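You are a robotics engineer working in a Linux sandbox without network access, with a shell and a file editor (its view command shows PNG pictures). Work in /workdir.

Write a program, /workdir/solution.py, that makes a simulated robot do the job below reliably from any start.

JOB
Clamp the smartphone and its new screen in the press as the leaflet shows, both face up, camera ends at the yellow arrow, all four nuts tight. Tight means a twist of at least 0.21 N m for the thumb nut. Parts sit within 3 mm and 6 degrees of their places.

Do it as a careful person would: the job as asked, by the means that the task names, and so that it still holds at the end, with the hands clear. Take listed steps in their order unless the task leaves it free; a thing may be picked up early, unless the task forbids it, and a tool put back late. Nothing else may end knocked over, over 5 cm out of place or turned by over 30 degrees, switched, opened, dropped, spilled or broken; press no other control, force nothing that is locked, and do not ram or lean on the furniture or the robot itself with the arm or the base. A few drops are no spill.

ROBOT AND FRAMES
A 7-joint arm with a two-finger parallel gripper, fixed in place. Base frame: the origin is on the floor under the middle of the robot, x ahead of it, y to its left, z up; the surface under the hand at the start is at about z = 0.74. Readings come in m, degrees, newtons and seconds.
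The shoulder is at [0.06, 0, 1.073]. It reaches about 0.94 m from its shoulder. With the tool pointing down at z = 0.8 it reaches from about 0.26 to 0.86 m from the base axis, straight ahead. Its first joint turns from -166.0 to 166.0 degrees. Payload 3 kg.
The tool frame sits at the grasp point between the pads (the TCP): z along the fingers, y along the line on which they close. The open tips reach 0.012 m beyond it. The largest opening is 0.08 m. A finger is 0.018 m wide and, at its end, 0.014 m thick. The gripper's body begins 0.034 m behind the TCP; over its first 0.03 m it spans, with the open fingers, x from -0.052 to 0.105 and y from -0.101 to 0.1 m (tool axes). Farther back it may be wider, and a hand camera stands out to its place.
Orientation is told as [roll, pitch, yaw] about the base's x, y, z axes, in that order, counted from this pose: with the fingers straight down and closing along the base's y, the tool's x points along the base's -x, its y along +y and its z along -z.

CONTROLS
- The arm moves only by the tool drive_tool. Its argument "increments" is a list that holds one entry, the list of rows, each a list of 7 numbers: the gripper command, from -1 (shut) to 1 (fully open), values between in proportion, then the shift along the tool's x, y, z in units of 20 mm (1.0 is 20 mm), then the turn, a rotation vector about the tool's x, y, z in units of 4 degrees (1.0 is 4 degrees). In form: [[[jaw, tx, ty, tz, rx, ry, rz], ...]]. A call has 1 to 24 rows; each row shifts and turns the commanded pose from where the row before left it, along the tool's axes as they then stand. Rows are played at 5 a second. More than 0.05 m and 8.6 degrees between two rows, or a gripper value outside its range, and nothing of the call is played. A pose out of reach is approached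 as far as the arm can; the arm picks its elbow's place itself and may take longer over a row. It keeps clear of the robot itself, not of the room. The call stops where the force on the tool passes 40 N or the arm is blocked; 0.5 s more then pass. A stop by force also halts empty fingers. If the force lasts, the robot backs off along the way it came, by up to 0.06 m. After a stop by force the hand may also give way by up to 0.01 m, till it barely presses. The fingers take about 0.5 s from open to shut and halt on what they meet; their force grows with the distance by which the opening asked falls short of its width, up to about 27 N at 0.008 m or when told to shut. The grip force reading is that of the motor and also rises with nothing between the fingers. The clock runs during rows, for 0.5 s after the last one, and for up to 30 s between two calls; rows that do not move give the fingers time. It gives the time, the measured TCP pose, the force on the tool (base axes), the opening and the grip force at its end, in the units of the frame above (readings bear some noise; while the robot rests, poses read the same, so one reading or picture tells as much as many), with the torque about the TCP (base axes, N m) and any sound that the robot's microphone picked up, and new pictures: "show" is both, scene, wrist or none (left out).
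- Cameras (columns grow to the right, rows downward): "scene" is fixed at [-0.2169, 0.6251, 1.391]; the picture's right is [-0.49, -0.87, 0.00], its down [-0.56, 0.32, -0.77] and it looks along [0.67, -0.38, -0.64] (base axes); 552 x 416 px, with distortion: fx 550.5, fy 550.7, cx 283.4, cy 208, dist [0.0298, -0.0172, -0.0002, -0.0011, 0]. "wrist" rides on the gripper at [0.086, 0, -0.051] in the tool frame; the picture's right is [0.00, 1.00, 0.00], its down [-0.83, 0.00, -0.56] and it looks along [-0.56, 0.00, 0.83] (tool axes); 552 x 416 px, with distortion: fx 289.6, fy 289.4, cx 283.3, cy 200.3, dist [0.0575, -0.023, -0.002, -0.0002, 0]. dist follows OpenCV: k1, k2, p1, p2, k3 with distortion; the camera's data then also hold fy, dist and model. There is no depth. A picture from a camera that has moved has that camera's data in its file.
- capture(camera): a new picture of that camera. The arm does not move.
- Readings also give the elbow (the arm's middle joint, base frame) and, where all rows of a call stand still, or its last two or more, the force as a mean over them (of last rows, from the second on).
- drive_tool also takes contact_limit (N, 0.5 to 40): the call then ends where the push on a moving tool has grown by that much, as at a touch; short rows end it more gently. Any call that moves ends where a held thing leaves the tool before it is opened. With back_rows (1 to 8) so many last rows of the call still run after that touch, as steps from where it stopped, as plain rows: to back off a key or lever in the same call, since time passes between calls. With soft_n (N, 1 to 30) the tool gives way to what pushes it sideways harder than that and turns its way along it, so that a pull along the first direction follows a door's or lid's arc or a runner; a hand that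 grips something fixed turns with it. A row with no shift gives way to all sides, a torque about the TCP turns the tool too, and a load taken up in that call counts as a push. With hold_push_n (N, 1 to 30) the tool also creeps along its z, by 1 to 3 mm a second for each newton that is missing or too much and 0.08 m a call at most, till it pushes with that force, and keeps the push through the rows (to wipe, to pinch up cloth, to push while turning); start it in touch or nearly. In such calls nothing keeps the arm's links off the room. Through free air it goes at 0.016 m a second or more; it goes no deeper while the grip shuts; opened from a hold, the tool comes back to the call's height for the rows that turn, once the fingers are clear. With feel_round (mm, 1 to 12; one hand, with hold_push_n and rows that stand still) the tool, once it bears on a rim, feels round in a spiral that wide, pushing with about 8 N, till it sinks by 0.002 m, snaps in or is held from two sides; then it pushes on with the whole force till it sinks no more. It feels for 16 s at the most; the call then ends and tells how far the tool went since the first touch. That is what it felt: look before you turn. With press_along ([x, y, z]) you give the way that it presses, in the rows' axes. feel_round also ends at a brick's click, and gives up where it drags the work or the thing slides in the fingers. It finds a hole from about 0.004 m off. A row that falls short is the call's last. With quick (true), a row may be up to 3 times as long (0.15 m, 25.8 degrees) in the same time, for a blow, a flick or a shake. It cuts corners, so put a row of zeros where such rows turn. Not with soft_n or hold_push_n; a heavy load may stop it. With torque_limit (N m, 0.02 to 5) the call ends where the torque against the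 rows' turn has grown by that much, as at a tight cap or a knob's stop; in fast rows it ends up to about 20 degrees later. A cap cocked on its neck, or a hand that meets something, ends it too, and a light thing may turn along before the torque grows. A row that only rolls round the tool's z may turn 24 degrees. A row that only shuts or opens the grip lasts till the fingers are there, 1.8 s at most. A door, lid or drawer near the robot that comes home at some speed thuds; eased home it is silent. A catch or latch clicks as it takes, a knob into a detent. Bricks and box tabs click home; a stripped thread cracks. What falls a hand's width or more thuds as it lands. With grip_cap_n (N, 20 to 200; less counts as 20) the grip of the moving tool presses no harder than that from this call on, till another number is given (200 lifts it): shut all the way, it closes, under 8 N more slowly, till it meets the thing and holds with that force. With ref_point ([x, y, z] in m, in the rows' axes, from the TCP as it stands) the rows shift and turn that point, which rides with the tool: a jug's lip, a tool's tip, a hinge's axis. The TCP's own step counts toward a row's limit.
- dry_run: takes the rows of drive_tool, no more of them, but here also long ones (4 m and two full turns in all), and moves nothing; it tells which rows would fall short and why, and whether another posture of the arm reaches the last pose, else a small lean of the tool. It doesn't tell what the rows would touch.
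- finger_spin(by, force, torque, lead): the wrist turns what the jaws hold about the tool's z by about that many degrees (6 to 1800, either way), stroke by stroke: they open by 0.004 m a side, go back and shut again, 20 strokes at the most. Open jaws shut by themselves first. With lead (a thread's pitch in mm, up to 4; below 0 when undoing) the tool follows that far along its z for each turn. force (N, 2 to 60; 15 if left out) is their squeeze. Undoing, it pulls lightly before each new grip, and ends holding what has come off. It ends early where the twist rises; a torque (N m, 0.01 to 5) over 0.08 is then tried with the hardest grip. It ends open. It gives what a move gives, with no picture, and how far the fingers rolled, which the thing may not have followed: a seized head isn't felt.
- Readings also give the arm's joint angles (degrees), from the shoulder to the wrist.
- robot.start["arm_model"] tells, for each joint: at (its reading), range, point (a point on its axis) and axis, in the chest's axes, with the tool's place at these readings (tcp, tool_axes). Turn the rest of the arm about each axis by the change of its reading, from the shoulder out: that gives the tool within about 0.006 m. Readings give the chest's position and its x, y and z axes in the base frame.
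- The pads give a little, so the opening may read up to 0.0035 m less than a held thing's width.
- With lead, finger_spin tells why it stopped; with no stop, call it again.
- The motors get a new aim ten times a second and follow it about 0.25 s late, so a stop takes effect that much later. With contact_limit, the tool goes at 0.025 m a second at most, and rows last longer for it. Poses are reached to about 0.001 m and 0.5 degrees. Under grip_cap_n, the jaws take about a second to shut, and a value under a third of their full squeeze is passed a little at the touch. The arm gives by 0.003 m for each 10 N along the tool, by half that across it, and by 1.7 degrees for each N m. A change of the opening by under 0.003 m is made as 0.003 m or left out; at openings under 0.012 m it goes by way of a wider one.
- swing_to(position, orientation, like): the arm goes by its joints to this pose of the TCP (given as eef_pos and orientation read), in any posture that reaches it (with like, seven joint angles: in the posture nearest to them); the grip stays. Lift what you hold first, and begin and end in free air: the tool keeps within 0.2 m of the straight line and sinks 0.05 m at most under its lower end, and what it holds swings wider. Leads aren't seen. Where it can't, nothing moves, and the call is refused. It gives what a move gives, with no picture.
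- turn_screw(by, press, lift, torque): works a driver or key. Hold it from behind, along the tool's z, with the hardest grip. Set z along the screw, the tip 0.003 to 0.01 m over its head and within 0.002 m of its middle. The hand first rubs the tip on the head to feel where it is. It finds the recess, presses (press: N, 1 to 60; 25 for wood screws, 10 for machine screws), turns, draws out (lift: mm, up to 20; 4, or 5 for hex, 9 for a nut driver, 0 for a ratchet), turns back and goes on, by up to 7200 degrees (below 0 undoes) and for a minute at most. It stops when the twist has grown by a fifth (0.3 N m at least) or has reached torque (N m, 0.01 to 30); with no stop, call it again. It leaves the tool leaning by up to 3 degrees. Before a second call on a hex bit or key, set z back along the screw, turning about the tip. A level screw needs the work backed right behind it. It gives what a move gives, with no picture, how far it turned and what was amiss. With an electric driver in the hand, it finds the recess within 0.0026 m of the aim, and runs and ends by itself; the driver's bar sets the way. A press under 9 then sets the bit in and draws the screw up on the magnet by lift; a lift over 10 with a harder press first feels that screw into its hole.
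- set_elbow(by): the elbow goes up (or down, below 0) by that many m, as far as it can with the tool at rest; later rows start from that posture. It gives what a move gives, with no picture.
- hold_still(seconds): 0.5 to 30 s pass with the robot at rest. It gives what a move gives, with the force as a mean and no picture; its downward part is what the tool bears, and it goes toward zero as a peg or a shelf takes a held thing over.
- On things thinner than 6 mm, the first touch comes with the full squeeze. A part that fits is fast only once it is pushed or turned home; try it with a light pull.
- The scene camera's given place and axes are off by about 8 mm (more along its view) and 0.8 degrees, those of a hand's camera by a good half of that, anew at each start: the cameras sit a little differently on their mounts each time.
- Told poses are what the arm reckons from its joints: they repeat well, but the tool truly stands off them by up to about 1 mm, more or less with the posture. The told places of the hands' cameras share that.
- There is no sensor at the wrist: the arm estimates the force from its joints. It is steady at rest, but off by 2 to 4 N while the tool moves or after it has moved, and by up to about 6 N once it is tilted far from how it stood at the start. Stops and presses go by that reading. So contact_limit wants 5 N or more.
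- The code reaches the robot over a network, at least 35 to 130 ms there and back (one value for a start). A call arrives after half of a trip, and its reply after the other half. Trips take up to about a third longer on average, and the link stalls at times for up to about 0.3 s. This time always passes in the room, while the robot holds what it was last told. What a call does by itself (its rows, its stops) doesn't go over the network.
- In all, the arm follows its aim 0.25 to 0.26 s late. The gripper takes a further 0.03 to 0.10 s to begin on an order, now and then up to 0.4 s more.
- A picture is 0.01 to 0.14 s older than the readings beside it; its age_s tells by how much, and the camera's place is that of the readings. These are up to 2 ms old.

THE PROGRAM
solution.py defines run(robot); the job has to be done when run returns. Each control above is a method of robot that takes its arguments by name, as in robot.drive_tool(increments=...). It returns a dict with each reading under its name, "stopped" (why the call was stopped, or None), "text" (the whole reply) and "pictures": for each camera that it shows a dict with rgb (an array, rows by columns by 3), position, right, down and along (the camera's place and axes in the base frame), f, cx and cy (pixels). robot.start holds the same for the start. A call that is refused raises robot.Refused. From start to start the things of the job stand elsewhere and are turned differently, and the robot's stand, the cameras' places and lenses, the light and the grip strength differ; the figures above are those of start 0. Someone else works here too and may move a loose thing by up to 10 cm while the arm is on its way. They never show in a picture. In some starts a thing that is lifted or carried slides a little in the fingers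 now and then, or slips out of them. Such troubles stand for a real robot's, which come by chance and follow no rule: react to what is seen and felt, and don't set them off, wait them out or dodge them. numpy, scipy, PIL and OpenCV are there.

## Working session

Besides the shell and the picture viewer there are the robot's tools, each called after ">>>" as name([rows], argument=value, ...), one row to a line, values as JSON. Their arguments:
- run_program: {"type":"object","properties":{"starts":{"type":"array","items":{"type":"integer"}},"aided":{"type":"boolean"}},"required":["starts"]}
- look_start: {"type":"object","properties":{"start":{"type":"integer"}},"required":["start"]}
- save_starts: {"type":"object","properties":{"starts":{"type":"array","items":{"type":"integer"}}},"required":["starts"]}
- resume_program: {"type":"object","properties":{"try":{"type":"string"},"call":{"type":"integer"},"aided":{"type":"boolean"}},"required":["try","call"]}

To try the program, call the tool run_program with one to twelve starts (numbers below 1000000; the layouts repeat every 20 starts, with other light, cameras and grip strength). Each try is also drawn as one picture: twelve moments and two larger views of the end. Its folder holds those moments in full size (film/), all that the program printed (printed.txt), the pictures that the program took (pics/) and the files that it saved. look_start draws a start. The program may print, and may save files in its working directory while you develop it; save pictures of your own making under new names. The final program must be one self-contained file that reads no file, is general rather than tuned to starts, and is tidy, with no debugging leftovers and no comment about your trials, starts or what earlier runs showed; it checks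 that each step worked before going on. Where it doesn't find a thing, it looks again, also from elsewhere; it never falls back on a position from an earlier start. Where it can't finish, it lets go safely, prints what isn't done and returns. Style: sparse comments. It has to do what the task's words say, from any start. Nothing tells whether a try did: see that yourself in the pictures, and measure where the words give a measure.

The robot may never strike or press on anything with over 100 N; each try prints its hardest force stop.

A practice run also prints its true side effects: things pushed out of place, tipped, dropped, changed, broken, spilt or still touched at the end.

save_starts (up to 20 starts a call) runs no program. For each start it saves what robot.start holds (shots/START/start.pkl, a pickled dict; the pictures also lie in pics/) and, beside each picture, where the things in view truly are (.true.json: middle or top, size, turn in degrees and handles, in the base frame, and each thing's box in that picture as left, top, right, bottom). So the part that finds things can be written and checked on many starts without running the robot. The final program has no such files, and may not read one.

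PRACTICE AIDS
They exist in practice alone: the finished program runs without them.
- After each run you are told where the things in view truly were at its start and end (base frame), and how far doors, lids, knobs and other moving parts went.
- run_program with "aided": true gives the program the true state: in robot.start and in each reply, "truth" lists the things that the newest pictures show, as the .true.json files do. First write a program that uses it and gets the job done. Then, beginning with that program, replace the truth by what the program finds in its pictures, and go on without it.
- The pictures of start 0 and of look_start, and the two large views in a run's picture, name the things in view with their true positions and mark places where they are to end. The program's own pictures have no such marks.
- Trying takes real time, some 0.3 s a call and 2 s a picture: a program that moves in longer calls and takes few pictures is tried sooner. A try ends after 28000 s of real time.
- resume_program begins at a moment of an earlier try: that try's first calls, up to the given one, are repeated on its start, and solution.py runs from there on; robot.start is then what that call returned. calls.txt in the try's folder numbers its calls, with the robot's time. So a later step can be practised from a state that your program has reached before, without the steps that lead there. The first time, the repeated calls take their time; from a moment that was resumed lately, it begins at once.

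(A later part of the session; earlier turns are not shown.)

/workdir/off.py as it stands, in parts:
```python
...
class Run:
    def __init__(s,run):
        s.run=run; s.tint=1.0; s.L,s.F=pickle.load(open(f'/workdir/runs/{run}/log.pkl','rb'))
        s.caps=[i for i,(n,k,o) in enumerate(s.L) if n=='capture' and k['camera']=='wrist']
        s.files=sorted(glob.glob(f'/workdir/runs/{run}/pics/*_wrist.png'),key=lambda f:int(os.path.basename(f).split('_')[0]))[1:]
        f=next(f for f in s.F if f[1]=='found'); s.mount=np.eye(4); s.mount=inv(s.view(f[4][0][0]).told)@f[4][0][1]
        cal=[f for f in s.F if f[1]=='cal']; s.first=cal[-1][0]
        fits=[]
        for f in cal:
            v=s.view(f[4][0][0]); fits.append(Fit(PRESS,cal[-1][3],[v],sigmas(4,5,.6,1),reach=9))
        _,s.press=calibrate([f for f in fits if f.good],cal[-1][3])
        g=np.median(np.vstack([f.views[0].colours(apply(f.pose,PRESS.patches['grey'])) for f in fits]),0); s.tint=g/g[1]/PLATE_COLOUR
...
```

```bash
cd /workdir && cat src/g_job.py
```

```text
# ---------------------------------------------------------------- keeping track of the bench

class Trouble(Exception):
    """A step didn't go as it should."""


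class Bench:
    """Finds the press and the loose parts, and takes the hand around among them."""

    def __init__(self, robot, seats):
        self.robot, self.arm, self.seats = robot, Arm(robot), seats
        self.press = self.planner = None
        self.headroom, self.released = 0.009, np.eye(4)
        self.loose, self.bumps, self.ghosts, self.rests, self.views = [], [], [], [], []

    def travel(self, goal, load=None):
        arm = self.arm
        if norm(arm.aim[:3, 3] - arm.pose[:3, 3]) > 0.0035:
            arm.aim = arm.pose.copy()
        if load is None:
            arm.lift_elbow()
        legs = self.planner.way(goal, load, self.headroom + 0.015 * (load is None)) if self.planner else [goal]
        if not arm.go(*legs, step=0.038 if load is None else 0.025):
            self.headroom += 0.015 * ("force" in (arm.stopped or ""))
            raise Trouble(f"the arm stopped on its way ({arm.stopped or 'out of reach'})")

    def look_from(self, target, yaw, slant, distance):
        """A picture of target, from the free viewpoint in reach that is nearest to the wanted one."""
        arm = self.arm
        changes = sorted(product((0, 25, -25, 50, -50, 90, -90, 180), (0, 10, 20, 30, -10, -20), (0, 0.04, 0.08)),
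                         key=lambda c: abs(c[0]) / 40 + abs(c[1]) / 10 + c[2] / 0.03)
        for turn, lean, farther in changes:
            T = arm.viewpoint(target, yaw + turn, slant + lean, distance + farther)
            if arm.spare_reach(T) > 0.015 and (not self.planner or self.planner.roomy(T)):
                with suppress(Trouble):
                    self.travel(T)
                break
        return arm.look()

    def look_over(self, x, y, turn, slant, distance, z=-PLATE):
        return self.look_from(apply(self.press, [x, y, z]), yaw_of(self.press) + turn, slant, distance)

    def sight_press(self, view):
        level = pose([*self.arm.shoulder[:2], BENCH_HEIGHT + PLATE])
        guesses = search(PRESS, view, level, (0.9, 0.9))
        return distinct([Fit(PRESS, T, [view], sigmas(5, 6, 0.5, 3)) for T in guesses], 0.05)

    def find_press(self):
        """Until the press is in sight a wall may be anywhere, so the hand only draws back to look around."""
        arm = self.arm
        perch = shifted(arm.pose, (arm.shoulder - arm.pose[:3, 3]) * [0.2, 0.2, 0] + 0.12 * UP)
        for turn in (None, 0, 60, -60):
            if turn is not None:
                with suppress(Trouble):
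                    self.travel(perch)
                    self.travel(tool_pose(perch[:3, 3], arm.bearing(perch) + turn, 10))
            scene = View(self.robot.capture(camera="scene")["pictures"]["scene"])
            for rough in self.sight_press(arm.look()) + self.sight_press(scene):
                view = self.look_from(rough.pose[:3, 3], arm.bearing(rough.pose), 0, 0.5)
                if any(self.gauge_press(fit) for fit in self.sight_press(view)):
                    return
        raise Trouble("the press wasn't found")

    def gauge_press(self, first):
        """Looks at the press from all round, which also gives the camera's true seat and its colour cast."""
        fits, self.press, self.arm.mount = [first], first.pose, np.eye(4)
        for turn, slant, distance in ((90, 5, 0.32), (20, 30, 0.2), (90, 45, 0.2), (180, 45, 0.24), (180, 10, 0.22)):
            view = self.look_over(0, 0, turn, slant, distance, 0.02)
            fit = Fit(PRESS, self.press, [view], sigmas(4, 5, 0.6, 1), reach=9)
            log("cal", fit)  # DEV
            if fit.good:
                fits.append(fit)
                self.arm.mount, self.press = calibrate(fits, self.press)
        if len(fits) > 3:
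            grey = np.median(np.vstack([f.views[0].colours(apply(f.pose, PRESS.patches["grey"])) for f in fits]), 0)
            self.arm.tint = grey / grey[1] / PLATE_COLOUR
            log("tint", self.arm.tint.round(3).tolist())  # DEV
        return len(fits) > 3

    def fitted(self):
        return [Part(s.kind, self.press @ s.pose) for s in self.seats if s.done]

    def others(self, *parts):
        return [p for p in self.loose + self.fitted() if p not in parts]

    def set_apart(self, *parts):
        """From now on, plans treat everything but these parts as in the way."""
        self.planner.terrain.update(self.others(*parts), self.bumps + [apply(T, RAILS) for T in self.rests])

    def blockers(self, point, parts):
        near = [p for p in parts if norm(p.pose[:2, 3] - point[:2]) < p.shape.radius + 0.1]
        return solids(PRESS, self.press) + [b for p in near for b in solids(p.shape, p.pose, -0.5 * MM)]

    def plausible(self, fit):
        shape, local = fit.shape, inv(self.press) @ fit.pose
        x, y, z = middle(shape, local)
        within = -0.52 < x < 0.38 and -0.3 < y < 0.18 and z < 0.075
        if not (within and fit.good and fit.support > 0.65 and fit.shown > 0.6 and tilt_of(fit.pose) < 45):
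            return False
        corners = apply(local, np.c_[shape.outline, 0 * shape.outline[:, 0]])
        sunk = -(corners[:, 2] + PLATE * (np.abs(corners[:, :2]) > [0.108, 0.062]).any(1)).min()
        if sunk > (0.009 if shape.radius > 0.02 else 0.017 if len(fit.views) == 1 else 0.006):
            return False
        taken = self.fitted() + [p for p in self.ghosts if p.shape is shape and fit.support < 0.85]
        if any(KINDS[shape].startswith(p.name) and off_sight(fit, middle(p.shape, p.pose)) < 0.013 for p in taken):
            return False
        view = fit.views[0]
        rgb = view.colours(apply(fit.pose, shape.rim * (1 + 0.014 / norm(shape.rim))[:, None]))
        return self.in_press(fit.pose) or (painted("wood", rgb) | painted("blue", rgb)).mean() > 0.3

    def in_press(self, T):
        return (np.abs(apply(inv(self.press), T[:3, 3])[:2]) < [0.135, 0.09]).all()

    def detect(self, kind, view, height, half):
        shape = SHAPES[kind]
        level = self.press @ pose([0, 0, height - PLATE + shape.face])
        level[:3, 3] = view.on_level(view.centre, level[2, 3])
        guesses = search(shape, view, level, half, most=8)
        fits = [best_fit(shape, T, view, solids(PRESS, self.press), sigmas(4, 4, 3, 4), 4) for T in guesses]
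        return [fit for fit in fits if self.plausible(fit)]

    def confirmed(self, fit, views):
        """The fit with a second view that agrees with it, if there is one."""
        first, points = fit.views[0], apply(fit.pose, fit.shape.rim + UP * fit.shape.face)
        blockers = self.blockers(fit.pose[:3, 3], self.fitted())
        others = [v for v in views if norm(v.eye - first.eye) > 0.06 and v.shows(points, blockers).mean() > 0.6]
        fits = [Fit(fit.shape, fit.pose, [first, v], sigmas(4, 8, 4, 3), blockers) for v in others]
        return max((f for f in fits if self.plausible(f)), key=lambda f: f.support, default=None)

    def scour(self, name, wanted, fits, looks):
        """Adds the named parts that lie at odd heights or have fallen over; an odd sighting needs a second one."""
        for kind in (k for k in SHAPES if k.startswith(name)):
            fits = fits + [fit for view, heights, half in looks for height in heights
                           for fit in self.detect(kind, view, height, half)]
            plain = [f for f in fits if f.shape is SHAPES[name] and f.support > 0.82 and tilt_of(f.pose) < 10]
            if len(distinct(plain, 0.014)) >= wanted:
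                break
        fits = [fit for shape in KINDS for fit in distinct([f for f in fits if f.shape is shape], 0.005)]
        return plain + list(filter(None, (self.confirmed(fit, self.views) for fit in fits if fit not in plain)))

    def survey(self, name=None, effort=0):
        """Finds all loose parts anew. The named one may lie anywhere and anyhow; effort adds more looks for it."""
        turn = 90 + (0, 25, -25)[effort]
        wide = [self.look_over(x, 0, 90, 0, 0.5) for x in (-0.05, -0.18)]
        views = [self.look_over(x, y, turn, 0, 0.36) for x, y in ((-0.3, -0.05), (-0.06, -0.12), (0.2, -0.05))]
        wanted = Counter(seat.kind for seat in self.seats if not seat.done)
        found = {kind: [fit for view in views for fit in self.detect(kind, view, RESTS.get(kind, 0), (0.3, 0.25))]
                 for kind in wanted}
        if name:
            looks = [(view, (0,), (0.3, 0.25)) for view in views]
            looks += [(view, np.arange(0, 0.07, 0.015), (0.15, 0.12))
                      for view in (wide[0], self.look_over(0, 0, turn, 10 + 10 * effort, 0.26))]
            for x, y in ((0.22, 0.03), (0.2, -0.15), (0, -0.15), (-0.25, -0.15), (-0.25, 0.03)) if effort else ():
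                looks.append((self.look_over(x, y, turn, 15, 0.25), (0, 0.015), (0.2, 0.16)))
            self.views = self.views * bool(effort) + [wide[1]] + [look[0] for look in looks]
            found[name] = self.scour(name, wanted[name], found[name], looks)
        self.loose = []
        for kind, fits in found.items():
            fits = distinct(fits, 0.014)
            for fit in fits: log("found", KINDS[fit.shape], fit)  # DEV
            for fit in fits[:wanted[kind]]:
                self.loose.append(Part(KINDS[fit.shape], levelled(fit.pose) if tilt_of(fit.pose) < 6 else fit.pose))
        self.planner = Planner(self.arm, Terrain(self.press, wide + views, self.others()), self.press, self.rests)
        return sum(part.name == name for part in self.loose) == wanted[name]

    def spot(self, part, view, blockers):
        """The part in a close picture, near where it is thought to lie, but maybe on another of its sides."""
        def merit(fit):
            sunk = np.median(self.planner.terrain.under(apply(fit.pose, fit.shape.rim))) - fit.pose[2, 3]
            return fit.support + 0.08 * (fit.shape is part.shape) - max(0, sunk - 0.002) / 0.025

        fits = []
        for shape in (shape for kind, shape in SHAPES.items() if kind.startswith(part.name)):
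            level = part.pose @ pose([0, 0, shape.face])
            guesses = [part.pose] + search(shape, view, level, (0.012, 0.012), blockers, 2)
            fits += [best_fit(shape, T, view, blockers, sigmas(6, 4, 2, 3), 9) for T in guesses]
        self.set_apart(part)
        return max((fit for fit in fits if fit.good and fit.shown > 0.4), key=merit, default=None)

    def pinpoint(self, part, tool=None):
        """Measures a part from two places: on the way to a grip (a tool pose in its frame), or else from over it."""
        shape, T, views = part.shape, part.pose, []
        blockers = self.blockers(T[:3, 3], self.others(part))
        for back, slant in ((0.1, 25), (0.04, 45)):
            self.set_apart()
            near = None if tool is None else backed(pose(T[:3, 3], rot=part.pose[:3, :3]) @ tool, back)
            if near is not None and self.planner.free(near):
                self.travel(near)
                views.append(self.arm.look())
            else:
                views.append(self.look_from(middle(shape, T), yaw_of(self.press) + 90, slant, 0.2))
            if len(views) == 1:
                fit = self.spot(part, views[0], blockers)
            else:
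                fit = Fit(shape, T, views, sigmas(4, 4, 3, 2), blockers, 9)
            log("look", fit, fit and KINDS[fit.shape])  # DEV
            if not (fit and fit.good):
                self.ghosts.append(part)
                raise Trouble(f"the {part.kind} isn't where it was")
            shape = fit.shape
            T = fit.pose if shape.period else fit.pose @ pose(yaw=yaw_of(part.pose) - yaw_of(fit.pose))
        part.kind, part.shape = KINDS[shape], shape
        # A fallen fence most likely still points as it did in the fingers, which tells where its top is.
        if part.kind.startswith("fence on") and T[:3, 1] @ self.released[:3, 1] < 0:
            T = T @ pose(yaw=180)
        self.set_apart(part)
        if tilt_of(T) < (1.5 if shape.period else 4):
            above = T[2, 3] - self.planner.terrain.under(apply(T, shape.rim)).max()
            T = raised(levelled(T), -above * (abs(above) < 0.002))
        part.pose = T


# ---------------------------------------------------------------- doing the job

class Job(Bench):
    def __init__(self, robot):
        super().__init__(robot, leaflet_steps())
        self.load = self.held = None
        self.width = 0.0

    def choose(self, seat):
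        """The loose part to take next, and its grip if it has one. What lies in the press has to go first."""
        options = []
        for part in [p for p in self.loose if p.name == seat.kind]:
            self.set_apart(part)
            options.append((part, self.planner.plan(part, seat)))
        if not options:
            raise Trouble(f"no {seat.kind} was found")
        return min(options, key=lambda o: (not self.in_press(o[0].pose), o[1].cost if o[1] else np.inf))

    def slide(self, poses, opening, pressing=False):
        """Comes down on the first of these tool poses and follows the others; gives the move that the tool made."""
        arm, moved = self.arm, np.eye(4)
        log("slide", apply(inv(self.press), poses[[0, -1], :3, 3]).ravel() * 1e3, tilt_of(poses[0]))  # DEV
        arm.set_jaw(opening)
        self.set_apart()
        self.travel(raised(poses[0], 0.025))
        arm.settle(arm.aim, 0.5 * MM)
        arm.feel_to(raised(arm.aim, -0.025 - 2 * MM * pressing), 0.0025)
        if arm.pose[2, 3] < poses[0, 2, 3] + 0.003:
            legs = [arm.between(a, b, [0.25, 0.5, 0.75, 1]) for a, b in zip(poses, poses[1:])]
            path = np.vstack([poses[[0, 0]], *legs])
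            path[:, :3, 3] += arm.aim[:3, 3] - poses[0, :3, 3]
            if pressing:
                arm.play(path, hold_push_n=6, press_along=(-poses[0, 2, :3]).tolist())
            else:
                arm.play(path, contact_limit=10)
            arm.adopt(arm.reply)
            moved = raised(arm.pose, poses[0, 2, 3] - arm.pose[2, 3]) @ inv(poses[0])
        arm.go(raised(arm.aim, 0.04))
        return moved

    def shove(self, part, seat):
        """Slides a part that can't be gripped where it lies: a sheet by its edge, others under the fingertips."""
        poses = self.planner.shove(part, seat)
        if poses is None:
            return self.make_room(part, seat)
        part.pose = self.slide(poses, SPREAD * bool(part.shape.period), part.kind not in SHEETS) @ part.pose

    def topple(self, wanted):
        """Lays down a washer that stands on its edge. Its faces mirror the bench, so only its rim's glint shows."""
        blockers = solids(PRESS, self.press) + [b for p in self.others() for b in solids(p.shape, p.pose, 4 * MM)]
        point = self.planner.terrain.glint(self.views, blockers)
        poses = None if point is None else self.planner.sweep(point, wanted)
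        log("glint", point is not None and apply(inv(self.press), point) * 1e3, poses is not None)  # DEV
        if poses is not None:
            with suppress(Trouble):
                self.slide(poses, 0)
        return poses is not None

    def recover(self, name):
        """Finds the loose parts anew; gives False if one of this name stays missing."""
        for wanted in (0, 90, 45, None):
            if any(self.survey(name, effort) for effort in range(3)):
                return True
            if name != "washer" or wanted is None or not self.topple(yaw_of(self.press) + wanted):
                return False

    def make_room(self, part, seat):
        """Sets aside the neighbour that keeps the fingers from a part."""
        for other in sorted(self.loose, key=lambda p: norm(apply(p.pose, p.shape.rim) - part.pose[:3, 3]).min())[:4]:
            self.set_apart(part, other)
            if other is not part and (self.planner.plan(part, seat) or self.planner.shove(part, seat) is not None):
                self.pinpoint(other)
                grip = self.planner.relay(other, next(s for s in self.seats if s.kind == other.name), away=True)
                log("room", other.kind, bool(grip))  # DEV
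                if grip:
                    self.pick(other, grip)
                    return self.set_down(other, grip.target)
        self.ghosts.append(part)
        self.bumps.clear()
        raise Trouble(f"the {part.name} lies where the hand can't get at it")

    def pick(self, part, grip):
        arm, goal, self.width = self.arm, part.pose @ grip.pose, grip.width
        arm.set_jaw(grip.opening)
        near = backed(goal, 0.03)
        if norm(offset(near, arm.aim)[3:]) > 0.05 or norm(near[:3, 3] - arm.aim[:3, 3]) > 0.02:
            self.set_apart()
            self.travel(near)
            self.set_apart(part)
        arm.go(backed(goal, 0.02))
        arm.settle(backed(goal, 0.02), 0.5 * MM)
        # A thin edge needs the fingertips down on the support, and jaws that don't snap over it if it slips.
        thin = grip.bite < 3.5 * MM
        arm.feel_to(raised(arm.aim @ pose([0, 0, 0.02]), -0.003 * thin))
        log("down", arm.stopped and arm.stopped[:40], offset(arm.pose, goal) * 1e3)  # DEV
        if arm.pose[2, 3] - goal[2, 3] > max(2 * MM, grip.bite / 2):
            tips = finger_points(grip.opening)
            self.bumps.append(apply(arm.pose, tips[tips[:, 2] > TIPS - MM]))
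            arm.go(near)
            raise Trouble(f"the fingers met something beside the {part.kind}")
        if arm.stopped and grip.bite < 2.5 * MM:
            arm.go(raised(arm.aim, -0.7 * MM))
        elif arm.stopped:
            arm.settle(raised(arm.pose, 0.6 * MM), 0.15 * MM)
        arm.squeeze(grip.width - (0.0045 if thin else 0.012))
        log("shut", arm.opening, arm.reply["grasp_force"], offset(arm.pose, goal) * 1e3)  # DEV
        if not arm.holds(grip.width):
            arm.open_to(grip.opening)
            arm.go(near)
            raise Trouble(f"the {part.kind} wasn't gripped")
        self.load, self.held = part, inv(arm.pose) @ part.pose
        self.gauge_held(part, arm.look())
        if part.kind in SHEETS and not self.in_press(part.pose) and tilt_of(part.pose) < 1:
            self.rests.append(part.pose)

    def gauge_held(self, part, view):
        """Measures how the part sits in the fingers; gives False if the picture doesn't tell."""
        arm, shape = self.arm, part.shape
        if not arm.holds(self.width):
            raise Trouble(f"the {part.kind} slipped out")
        fit = Fit(shape, arm.pose @ self.held, [view], sigmas(2, 0.7, 1.5, 2), reach=9)
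        log("held", fit, arm.opening, offset(inv(arm.pose) @ fit.pose, self.held) * 1e3)  # DEV
        if fit.support < 0.72:
            slides = [pose([x, 0, z], rot=spin([0, pitch, 0])) @ self.held for x, z, pitch in
                      product(np.arange(-2, 3) * 0.005, np.arange(0, shape.height, 0.004), (-0.15, 0, 0.15))]
            others = [Fit(shape, arm.pose @ T, [view], sigmas(4, 3, 8, 5), reach=9) for T in slides]
            better = [f for f in others if f.support > fit.support + 0.05 and f.shown > 0.7 * fit.shown]
            fit = max((f for f in better if f.paint > 0.5), key=lambda f: f.support * np.sqrt(f.shown), default=fit)
            log("slid", fit, offset(inv(arm.pose) @ fit.pose, self.held) * 1e3)  # DEV
        if fit.support > 0.5:
            self.held = inv(arm.pose) @ fit.pose
        return fit.support > 0.5

    def carry(self, part, T):
        """Takes the held part to T, with room under it for sliding down to the fingertips."""
        sag = max(0, part.shape.face - (inv(self.held) @ [0, 0, TIPS, 1])[2])
        self.travel(T @ inv(self.held), apply(self.held, part.shape.rim - sag * UP))

    def place(self, part, seat, target):
        """Lowers the held part into its seat and lets go; gives how far over the seat that was."""
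        arm, width, target = self.arm, self.width, inv(self.press) @ target
        for _ in range(3):
            before = self.held
            self.carry(part, raised(self.press @ target, seat.depth + 0.015))
            view = arm.look()
            if not self.gauge_held(part, view) and part.shape.period:
                raise Trouble(f"the {part.kind} isn't seen in the fingers")
            if norm(offset(self.held, before)[3:]) < 0.05:
                break
        parts = [Part(part.kind, arm.pose @ self.held), *self.fitted()]
        blockers = [b for p in parts for b in solids(p.shape, p.pose, MM)]
        press = Fit(PRESS, self.press, [view], sigmas(0.7, 0.5, 0.1, 0.2), blockers)
        log("press", press, offset(press.pose, self.press) * 1e3)  # DEV
        goal = press.pose @ target @ inv(self.held)
        if not self.planner.can_place(raised(goal, 0.003), width):
            raise Trouble(f"the {part.kind} sits badly in the fingers")
        arm.go(raised(goal, seat.depth + 0.003))
        arm.settle(raised(goal, seat.depth + 0.003))
        dip = -apply(inv(self.held), finger_points(width))[:, 2].min()
        bottom = goal[2, 3] + (dip + 0.7 * MM if dip > -0.5 * MM else -0.002)
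        arm.feel_to(raised(arm.aim, bottom - arm.pose[2, 3]), 0.004)
        gap = arm.pose[2, 3] - goal[2, 3]
        log("set", gap, offset(arm.pose, goal) * 1e3, bool(arm.stopped))  # DEV
        if arm.holds(width) and part.kind not in SHEETS and gap > seat.slack + max(dip, 0) + 0.002:
            arm.play([arm.aim] * 5, hold_push_n=10, feel_round=3, press_along=(-arm.pose[2, :3]).tolist())
            arm.adopt(arm.reply)
            log("felt", arm.stopped, offset(arm.pose, goal) * 1e3)  # DEV
            arm.feel_to(raised(arm.aim, bottom - arm.pose[2, 3]), 0.004)
            gap = arm.pose[2, 3] - goal[2, 3]
            log("set again", gap, arm.opening)  # DEV
            if gap > seat.depth - 0.004:
                arm.go(raised(arm.aim, 0.012))
                raise Trouble(f"the {part.kind} doesn't go on")
        self.let_go(seat.depth + 0.06)
        return gap

    def let_go(self, rise):
        self.arm.open_to(self.width + 0.008)
        self.released, self.load = self.arm.pose @ self.held, None
        self.arm.go(raised(self.arm.aim, rise))

    def set_down(self, part, T):
        self.carry(part, raised(T, 0.015))
        self.gauge_held(part, self.arm.look())
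        self.arm.feel_to(raised(T @ inv(self.held), -MM), 0.004)
        self.let_go(0.05)
        self.survey(part.name)

    def put_back(self, part):
        """Sets a part that is still in the fingers down where it was taken."""
        if self.arm.holds(self.width):
            with suppress(Trouble):
                self.carry(part, raised(part.pose, 0.015))
                self.arm.feel_to(raised(self.arm.aim, -0.02), 0.004)
        self.let_go(0.04)

    def is_seated(self, seat, looks):
        T = self.press @ seat.pose
        guess = raised(T, 0.75 * seat.slack)
        blockers = self.blockers(T[:3, 3], [])
        for turn in looks:
            view = self.arm.look() if turn is None else self.look_from(T[:3, 3], yaw_of(self.press) + turn, 15, 0.17)
            fit = Fit(seat.shape, guess, [view], sigmas(2, 2, 2, 2), blockers)
            error = offset(fit.pose, T)
            log("seated", fit, error * 1e3)  # DEV
            near = max(norm(error[:2]), error[2] - seat.slack) < 2.5 * MM
            straight = np.degrees(norm(error[3:])) < (2 if seat.shape.period else 5)
            if fit.support > 0.5 and fit.paint > 0.6 and near and straight:
                return True
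        return False

    def advance(self, part, grip, seat):
        """One move with a part. Gives how far over its seat it was let go, or None if it isn't there yet."""
        if norm(offset(part.pose, self.press @ seat.pose)[:3]) < 0.006 + seat.slack and self.is_seated(seat, (90,)):
            return 0.75 * seat.slack
        self.arm.set_jaw(max(HOLDS[part.kind].width + 0.012, 0.04))
        self.pinpoint(part, grip and grip.pose)
        grip = self.planner.plan(part, seat)
        log("==", part.kind, grip and np.r_[grip.cost, grip.opening * 1e3, grip.bite * 1e3, tilt_of(grip.pose), grip.pose[:3, 3] * 1e3, apply(inv(self.press), grip.target[:3, 3]) * 1e3].round(1))  # DEV
        if not grip:
            return self.shove(part, seat)
        self.pick(part, grip)
        if norm(offset(grip.target, self.press @ seat.pose)[:3]) > MM:
            return self.set_down(part, grip.target)
        gap = self.place(part, seat, grip.target)
        self.set_apart(part)
        if not self.is_seated(seat, (None, 90, 180)):
            raise Trouble(f"the {seat.kind} isn't in its place")
        return gap

    def install(self, seat):
        reason = "too many moves"
        for _ in range(16):
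            part = None
            try:
                part, grip = self.choose(seat)
                gap = self.advance(part, grip, seat)
                if gap is not None:
                    seat.done = True
                    self.loose.remove(part)
                    self.set_apart()
                    return gap
            except (Trouble, self.robot.Refused) as trouble:
                log("TROUBLE", trouble)  # DEV
                reason = trouble
                if self.load:
                    self.put_back(self.load)
                if not self.recover(seat.kind) and not part:
                    break
        raise Trouble(reason)

    # ------------------------------------------------------------ the nuts

    def reach_nut(self, seat, gap=0.0):
        """Puts the open fingers round a nut, the wrist wound back for a long stroke."""
        arm = self.arm
        point = apply(self.press @ seat.pose, [0, 0, gap + 1.5 * MM + TIPS])
        T = tool_pose(point, arm.bearing(pose(point)) + 160)
        arm.set_jaw(HOLDS["nut"].width + 0.012)
        self.set_apart()
        arm.go(raised(arm.aim, max(0, T[2, 3] + 0.03 - arm.aim[2, 3])))
        self.travel(raised(T, 0.03))
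        if arm.feel_to(T) > 0.004:
            raise Trouble("the fingers don't get round a nut")
        arm.settle(T, 0.5 * MM)

    def spin_nut(self, seat, degrees, gap=0.0):
        """Spins a nut on; gives False if it got hard to turn."""
        arm = self.arm
        self.reach_nut(seat, gap)
        while degrees > 30:
            arm.adopt(self.robot.finger_spin(by=min(degrees, 900), lead=THREAD / MM))
            log("spin", degrees, arm.reply["fingers rolled"], arm.stopped)  # DEV
            if arm.stopped:
                return False
            degrees -= max(arm.reply["fingers rolled"], 100)
        return True

    def pull_up(self, seat, idle):
        """Turns a nut slowly with the hardest grip and gives the twists read; idle collects those with open fingers."""
        arm = self.arm

        def twists(count):
            for _ in range(count):
                arm.play([arm.aim @ pose(yaw=2.5), arm.aim @ pose(yaw=5)])
                yield arm.reply["torque"][2]

        self.reach_nut(seat)
        idle.extend(twists(5))
        arm.open_to(0)
        if abs(arm.opening - HOLDS["nut"].width) > 0.004:
            raise Trouble("a nut isn't on its stud")
        readings = list(twists(14))
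        arm.open_to(HOLDS["nut"].width + 0.012)
        return readings

    def tighten(self):
        """Brings the nuts down evenly, then pulls them up crosswise until two rounds find them all tight."""
        nuts = slack = [seat for seat in self.seats if seat.kind == "nut"]
        for _ in range(3):
            slack = [seat for seat in slack if self.spin_nut(seat, 260)]
        peaks = []
        for _ in range(10):
            idle = []
            twists = np.array([self.pull_up(seat, idle) for seat in nuts]) - np.mean(idle)
            slack = [seat for seat, twist in zip(nuts, twists.mean(1)) if twist < SNUG]
            # The fingers slip over a flat of a tight nut every sixth step: the twist that it holds is at the peaks.
            peak = twists[:, 2:].reshape(4, -1, 6).mean(1).max(1)
            log("pull", np.mean(idle), twists.mean(1) * 100, peak * 100)  # DEV
            peaks = [] if slack else peaks + [peak]
            if len(peaks) > 1 and np.mean(peaks, 0).min() > TIGHT:
                return np.mean(peaks, 0)
            for seat in slack:
                self.spin_nut(seat, 150)
        raise Trouble(f"the nuts only take {np.round(peak, 2)} N m")

    def run(self):
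        try:
            self.find_press()
            self.survey()
            for seat in self.seats:
                gap = self.install(seat)
                if seat.kind == "nut":
                    # Stopping short of the washer keeps the bar level while the other nuts aren't on.
                    self.spin_nut(seat, (gap - 0.8 * MM) / THREAD * 360, gap)
            twists = self.tighten()
            print(f"Done: the press is assembled, and the nuts take {np.round(twists, 2)} N m.")
        except (Trouble, self.robot.Refused) as trouble:
            missing = [seat.kind for seat in self.seats if not seat.done]
            print(f"Not done: {', '.join(missing + ['tightening the nuts'])}. Reason: {trouble}.")
        with suppress(self.robot.Refused):
            self.arm.open_to(max(self.arm.opening, 0.04))
            self.arm.go(raised(self.arm.aim, max(0, BENCH_HEIGHT + 0.25 - self.arm.aim[2, 3])))


def run(robot):
    Job(robot).run()
```

```bash
cd /workdir && awk '$2>330 && $2<470' runs/054_start170/calls.txt | tr '\n' ';'; echo; ls runs/054_start170/pics/*.png | sed 's/.*\///; s/_wrist.png//' | tr '\n' ' '; cat runs/054_start170/pics/300_wrist.json 2>/dev/null | head -30
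```

```text
224 330.6 s drive_tool;225 332.0 s drive_tool;226 332.2 s capture;227 336.1 s drive_tool;228 336.3 s capture;229 338.4 s drive_tool;230 338.5 s capture;231 339.6 s drive_tool;232 341.2 s drive_tool;233 342.8 s drive_tool;234 342.9 s capture;235 348.8 s drive_tool;236 350.1 s drive_tool;237 350.2 s capture;238 351.0 s drive_tool;239 351.9 s drive_tool;240 352.7 s drive_tool;241 354.5 s drive_tool;242 356.1 s drive_tool;243 357.6 s drive_tool;244 357.7 s capture;245 360.0 s drive_tool;246 360.1 s capture;247 364.4 s drive_tool;248 364.5 s capture;249 366.7 s drive_tool;250 366.9 s capture;251 367.9 s drive_tool;252 368.7 s drive_tool;253 370.3 s drive_tool;254 371.9 s drive_tool;255 372.0 s capture;256 375.4 s drive_tool;257 377.0 s drive_tool;258 378.2 s drive_tool;259 382.3 s drive_tool;260 382.4 s capture;261 384.8 s drive_tool;262 385.0 s capture;263 387.8 s drive_tool;264 387.9 s capture;265 390.9 s drive_tool;266 391.1 s capture;267 394.1 s drive_tool;268 394.2 s capture;269 398.3 s drive_tool;270 398.4 s capture;271 413.4 s drive_tool;272 413.5 s capture;273 415.6 s drive_tool;274 415.8 s capture;275 416.9 s drive_tool;276 417.7 s drive_tool;277 418.5 s drive_tool;278 420.1 s drive_tool;279 421.7 s drive_tool;280 421.8 s capture;281 427.1 s drive_tool;282 427.3 s capture;283 428.3 s drive_tool;284 429.3 s drive_tool;285 431.1 s drive_tool;286 432.8 s drive_tool;287 434.2 s drive_tool;288 434.3 s capture;289 443.2 s drive_tool;290 443.3 s capture;291 445.7 s drive_tool;292 445.8 s capture;293 455.9 s drive_tool;294 456.8 s drive_tool;295 457.6 s drive_tool;296 458.4 s drive_tool;297 460.3 s drive_tool;298 461.2 s drive_tool;299 462.8 s drive_tool;300 462.9 s capture;301 467.3 s drive_tool;302 467.4 s capture;303 468.3 s drive_tool;304 469.1 s drive_tool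;
000_scene.png 000 001 002_scene.png 003 006 008 011 013 016 019 022 024 026 029 031 034 036 041 044 054 057 059 065 068 075 077 081 086 088 099 102 106 111 114 122 125 127 132 134 144 146 148 155 157 167 170 172 180 183 192 194 197 202 205 208 214 216 219 223 226 236 238 240 249 251 258 260 262 266 270 277 279 281 283 289 294 296 299 301 303 305 308 310 316 318 324 327 329 337 340 349 351 353 356 358 360 362 364 366 368 371 373 375 377 379 381 383 385 387 390 392 394 396 398 400 402 405 407 409 411 413 425 427 429 431 433 436 438 440 442 444 446 448 450 452 454 457 459 461 463 465 467 469 471 473 475 478 480 482 495 497 499 501 503 505 507 510 512 514 516 518 520 522 524 526 528 530 532 535 537 539 541 543 545 547 549 551 565 567 569 571 573 575 578 580 582 584 586 588 590 592 594 596 598 600 602 604 606 609 611 613 615 617 619 621 623 625 627 629 631 633 635 638 640 642 644 646 648 650 652 654 656 658 660 662 664 666 668 671 673 675 677 679 681 683 685 687 689 691 693 696 698 700 702 704 706 708 710 712 714 717 719 721 723 725 727 729 731 734 736 738 740 
```

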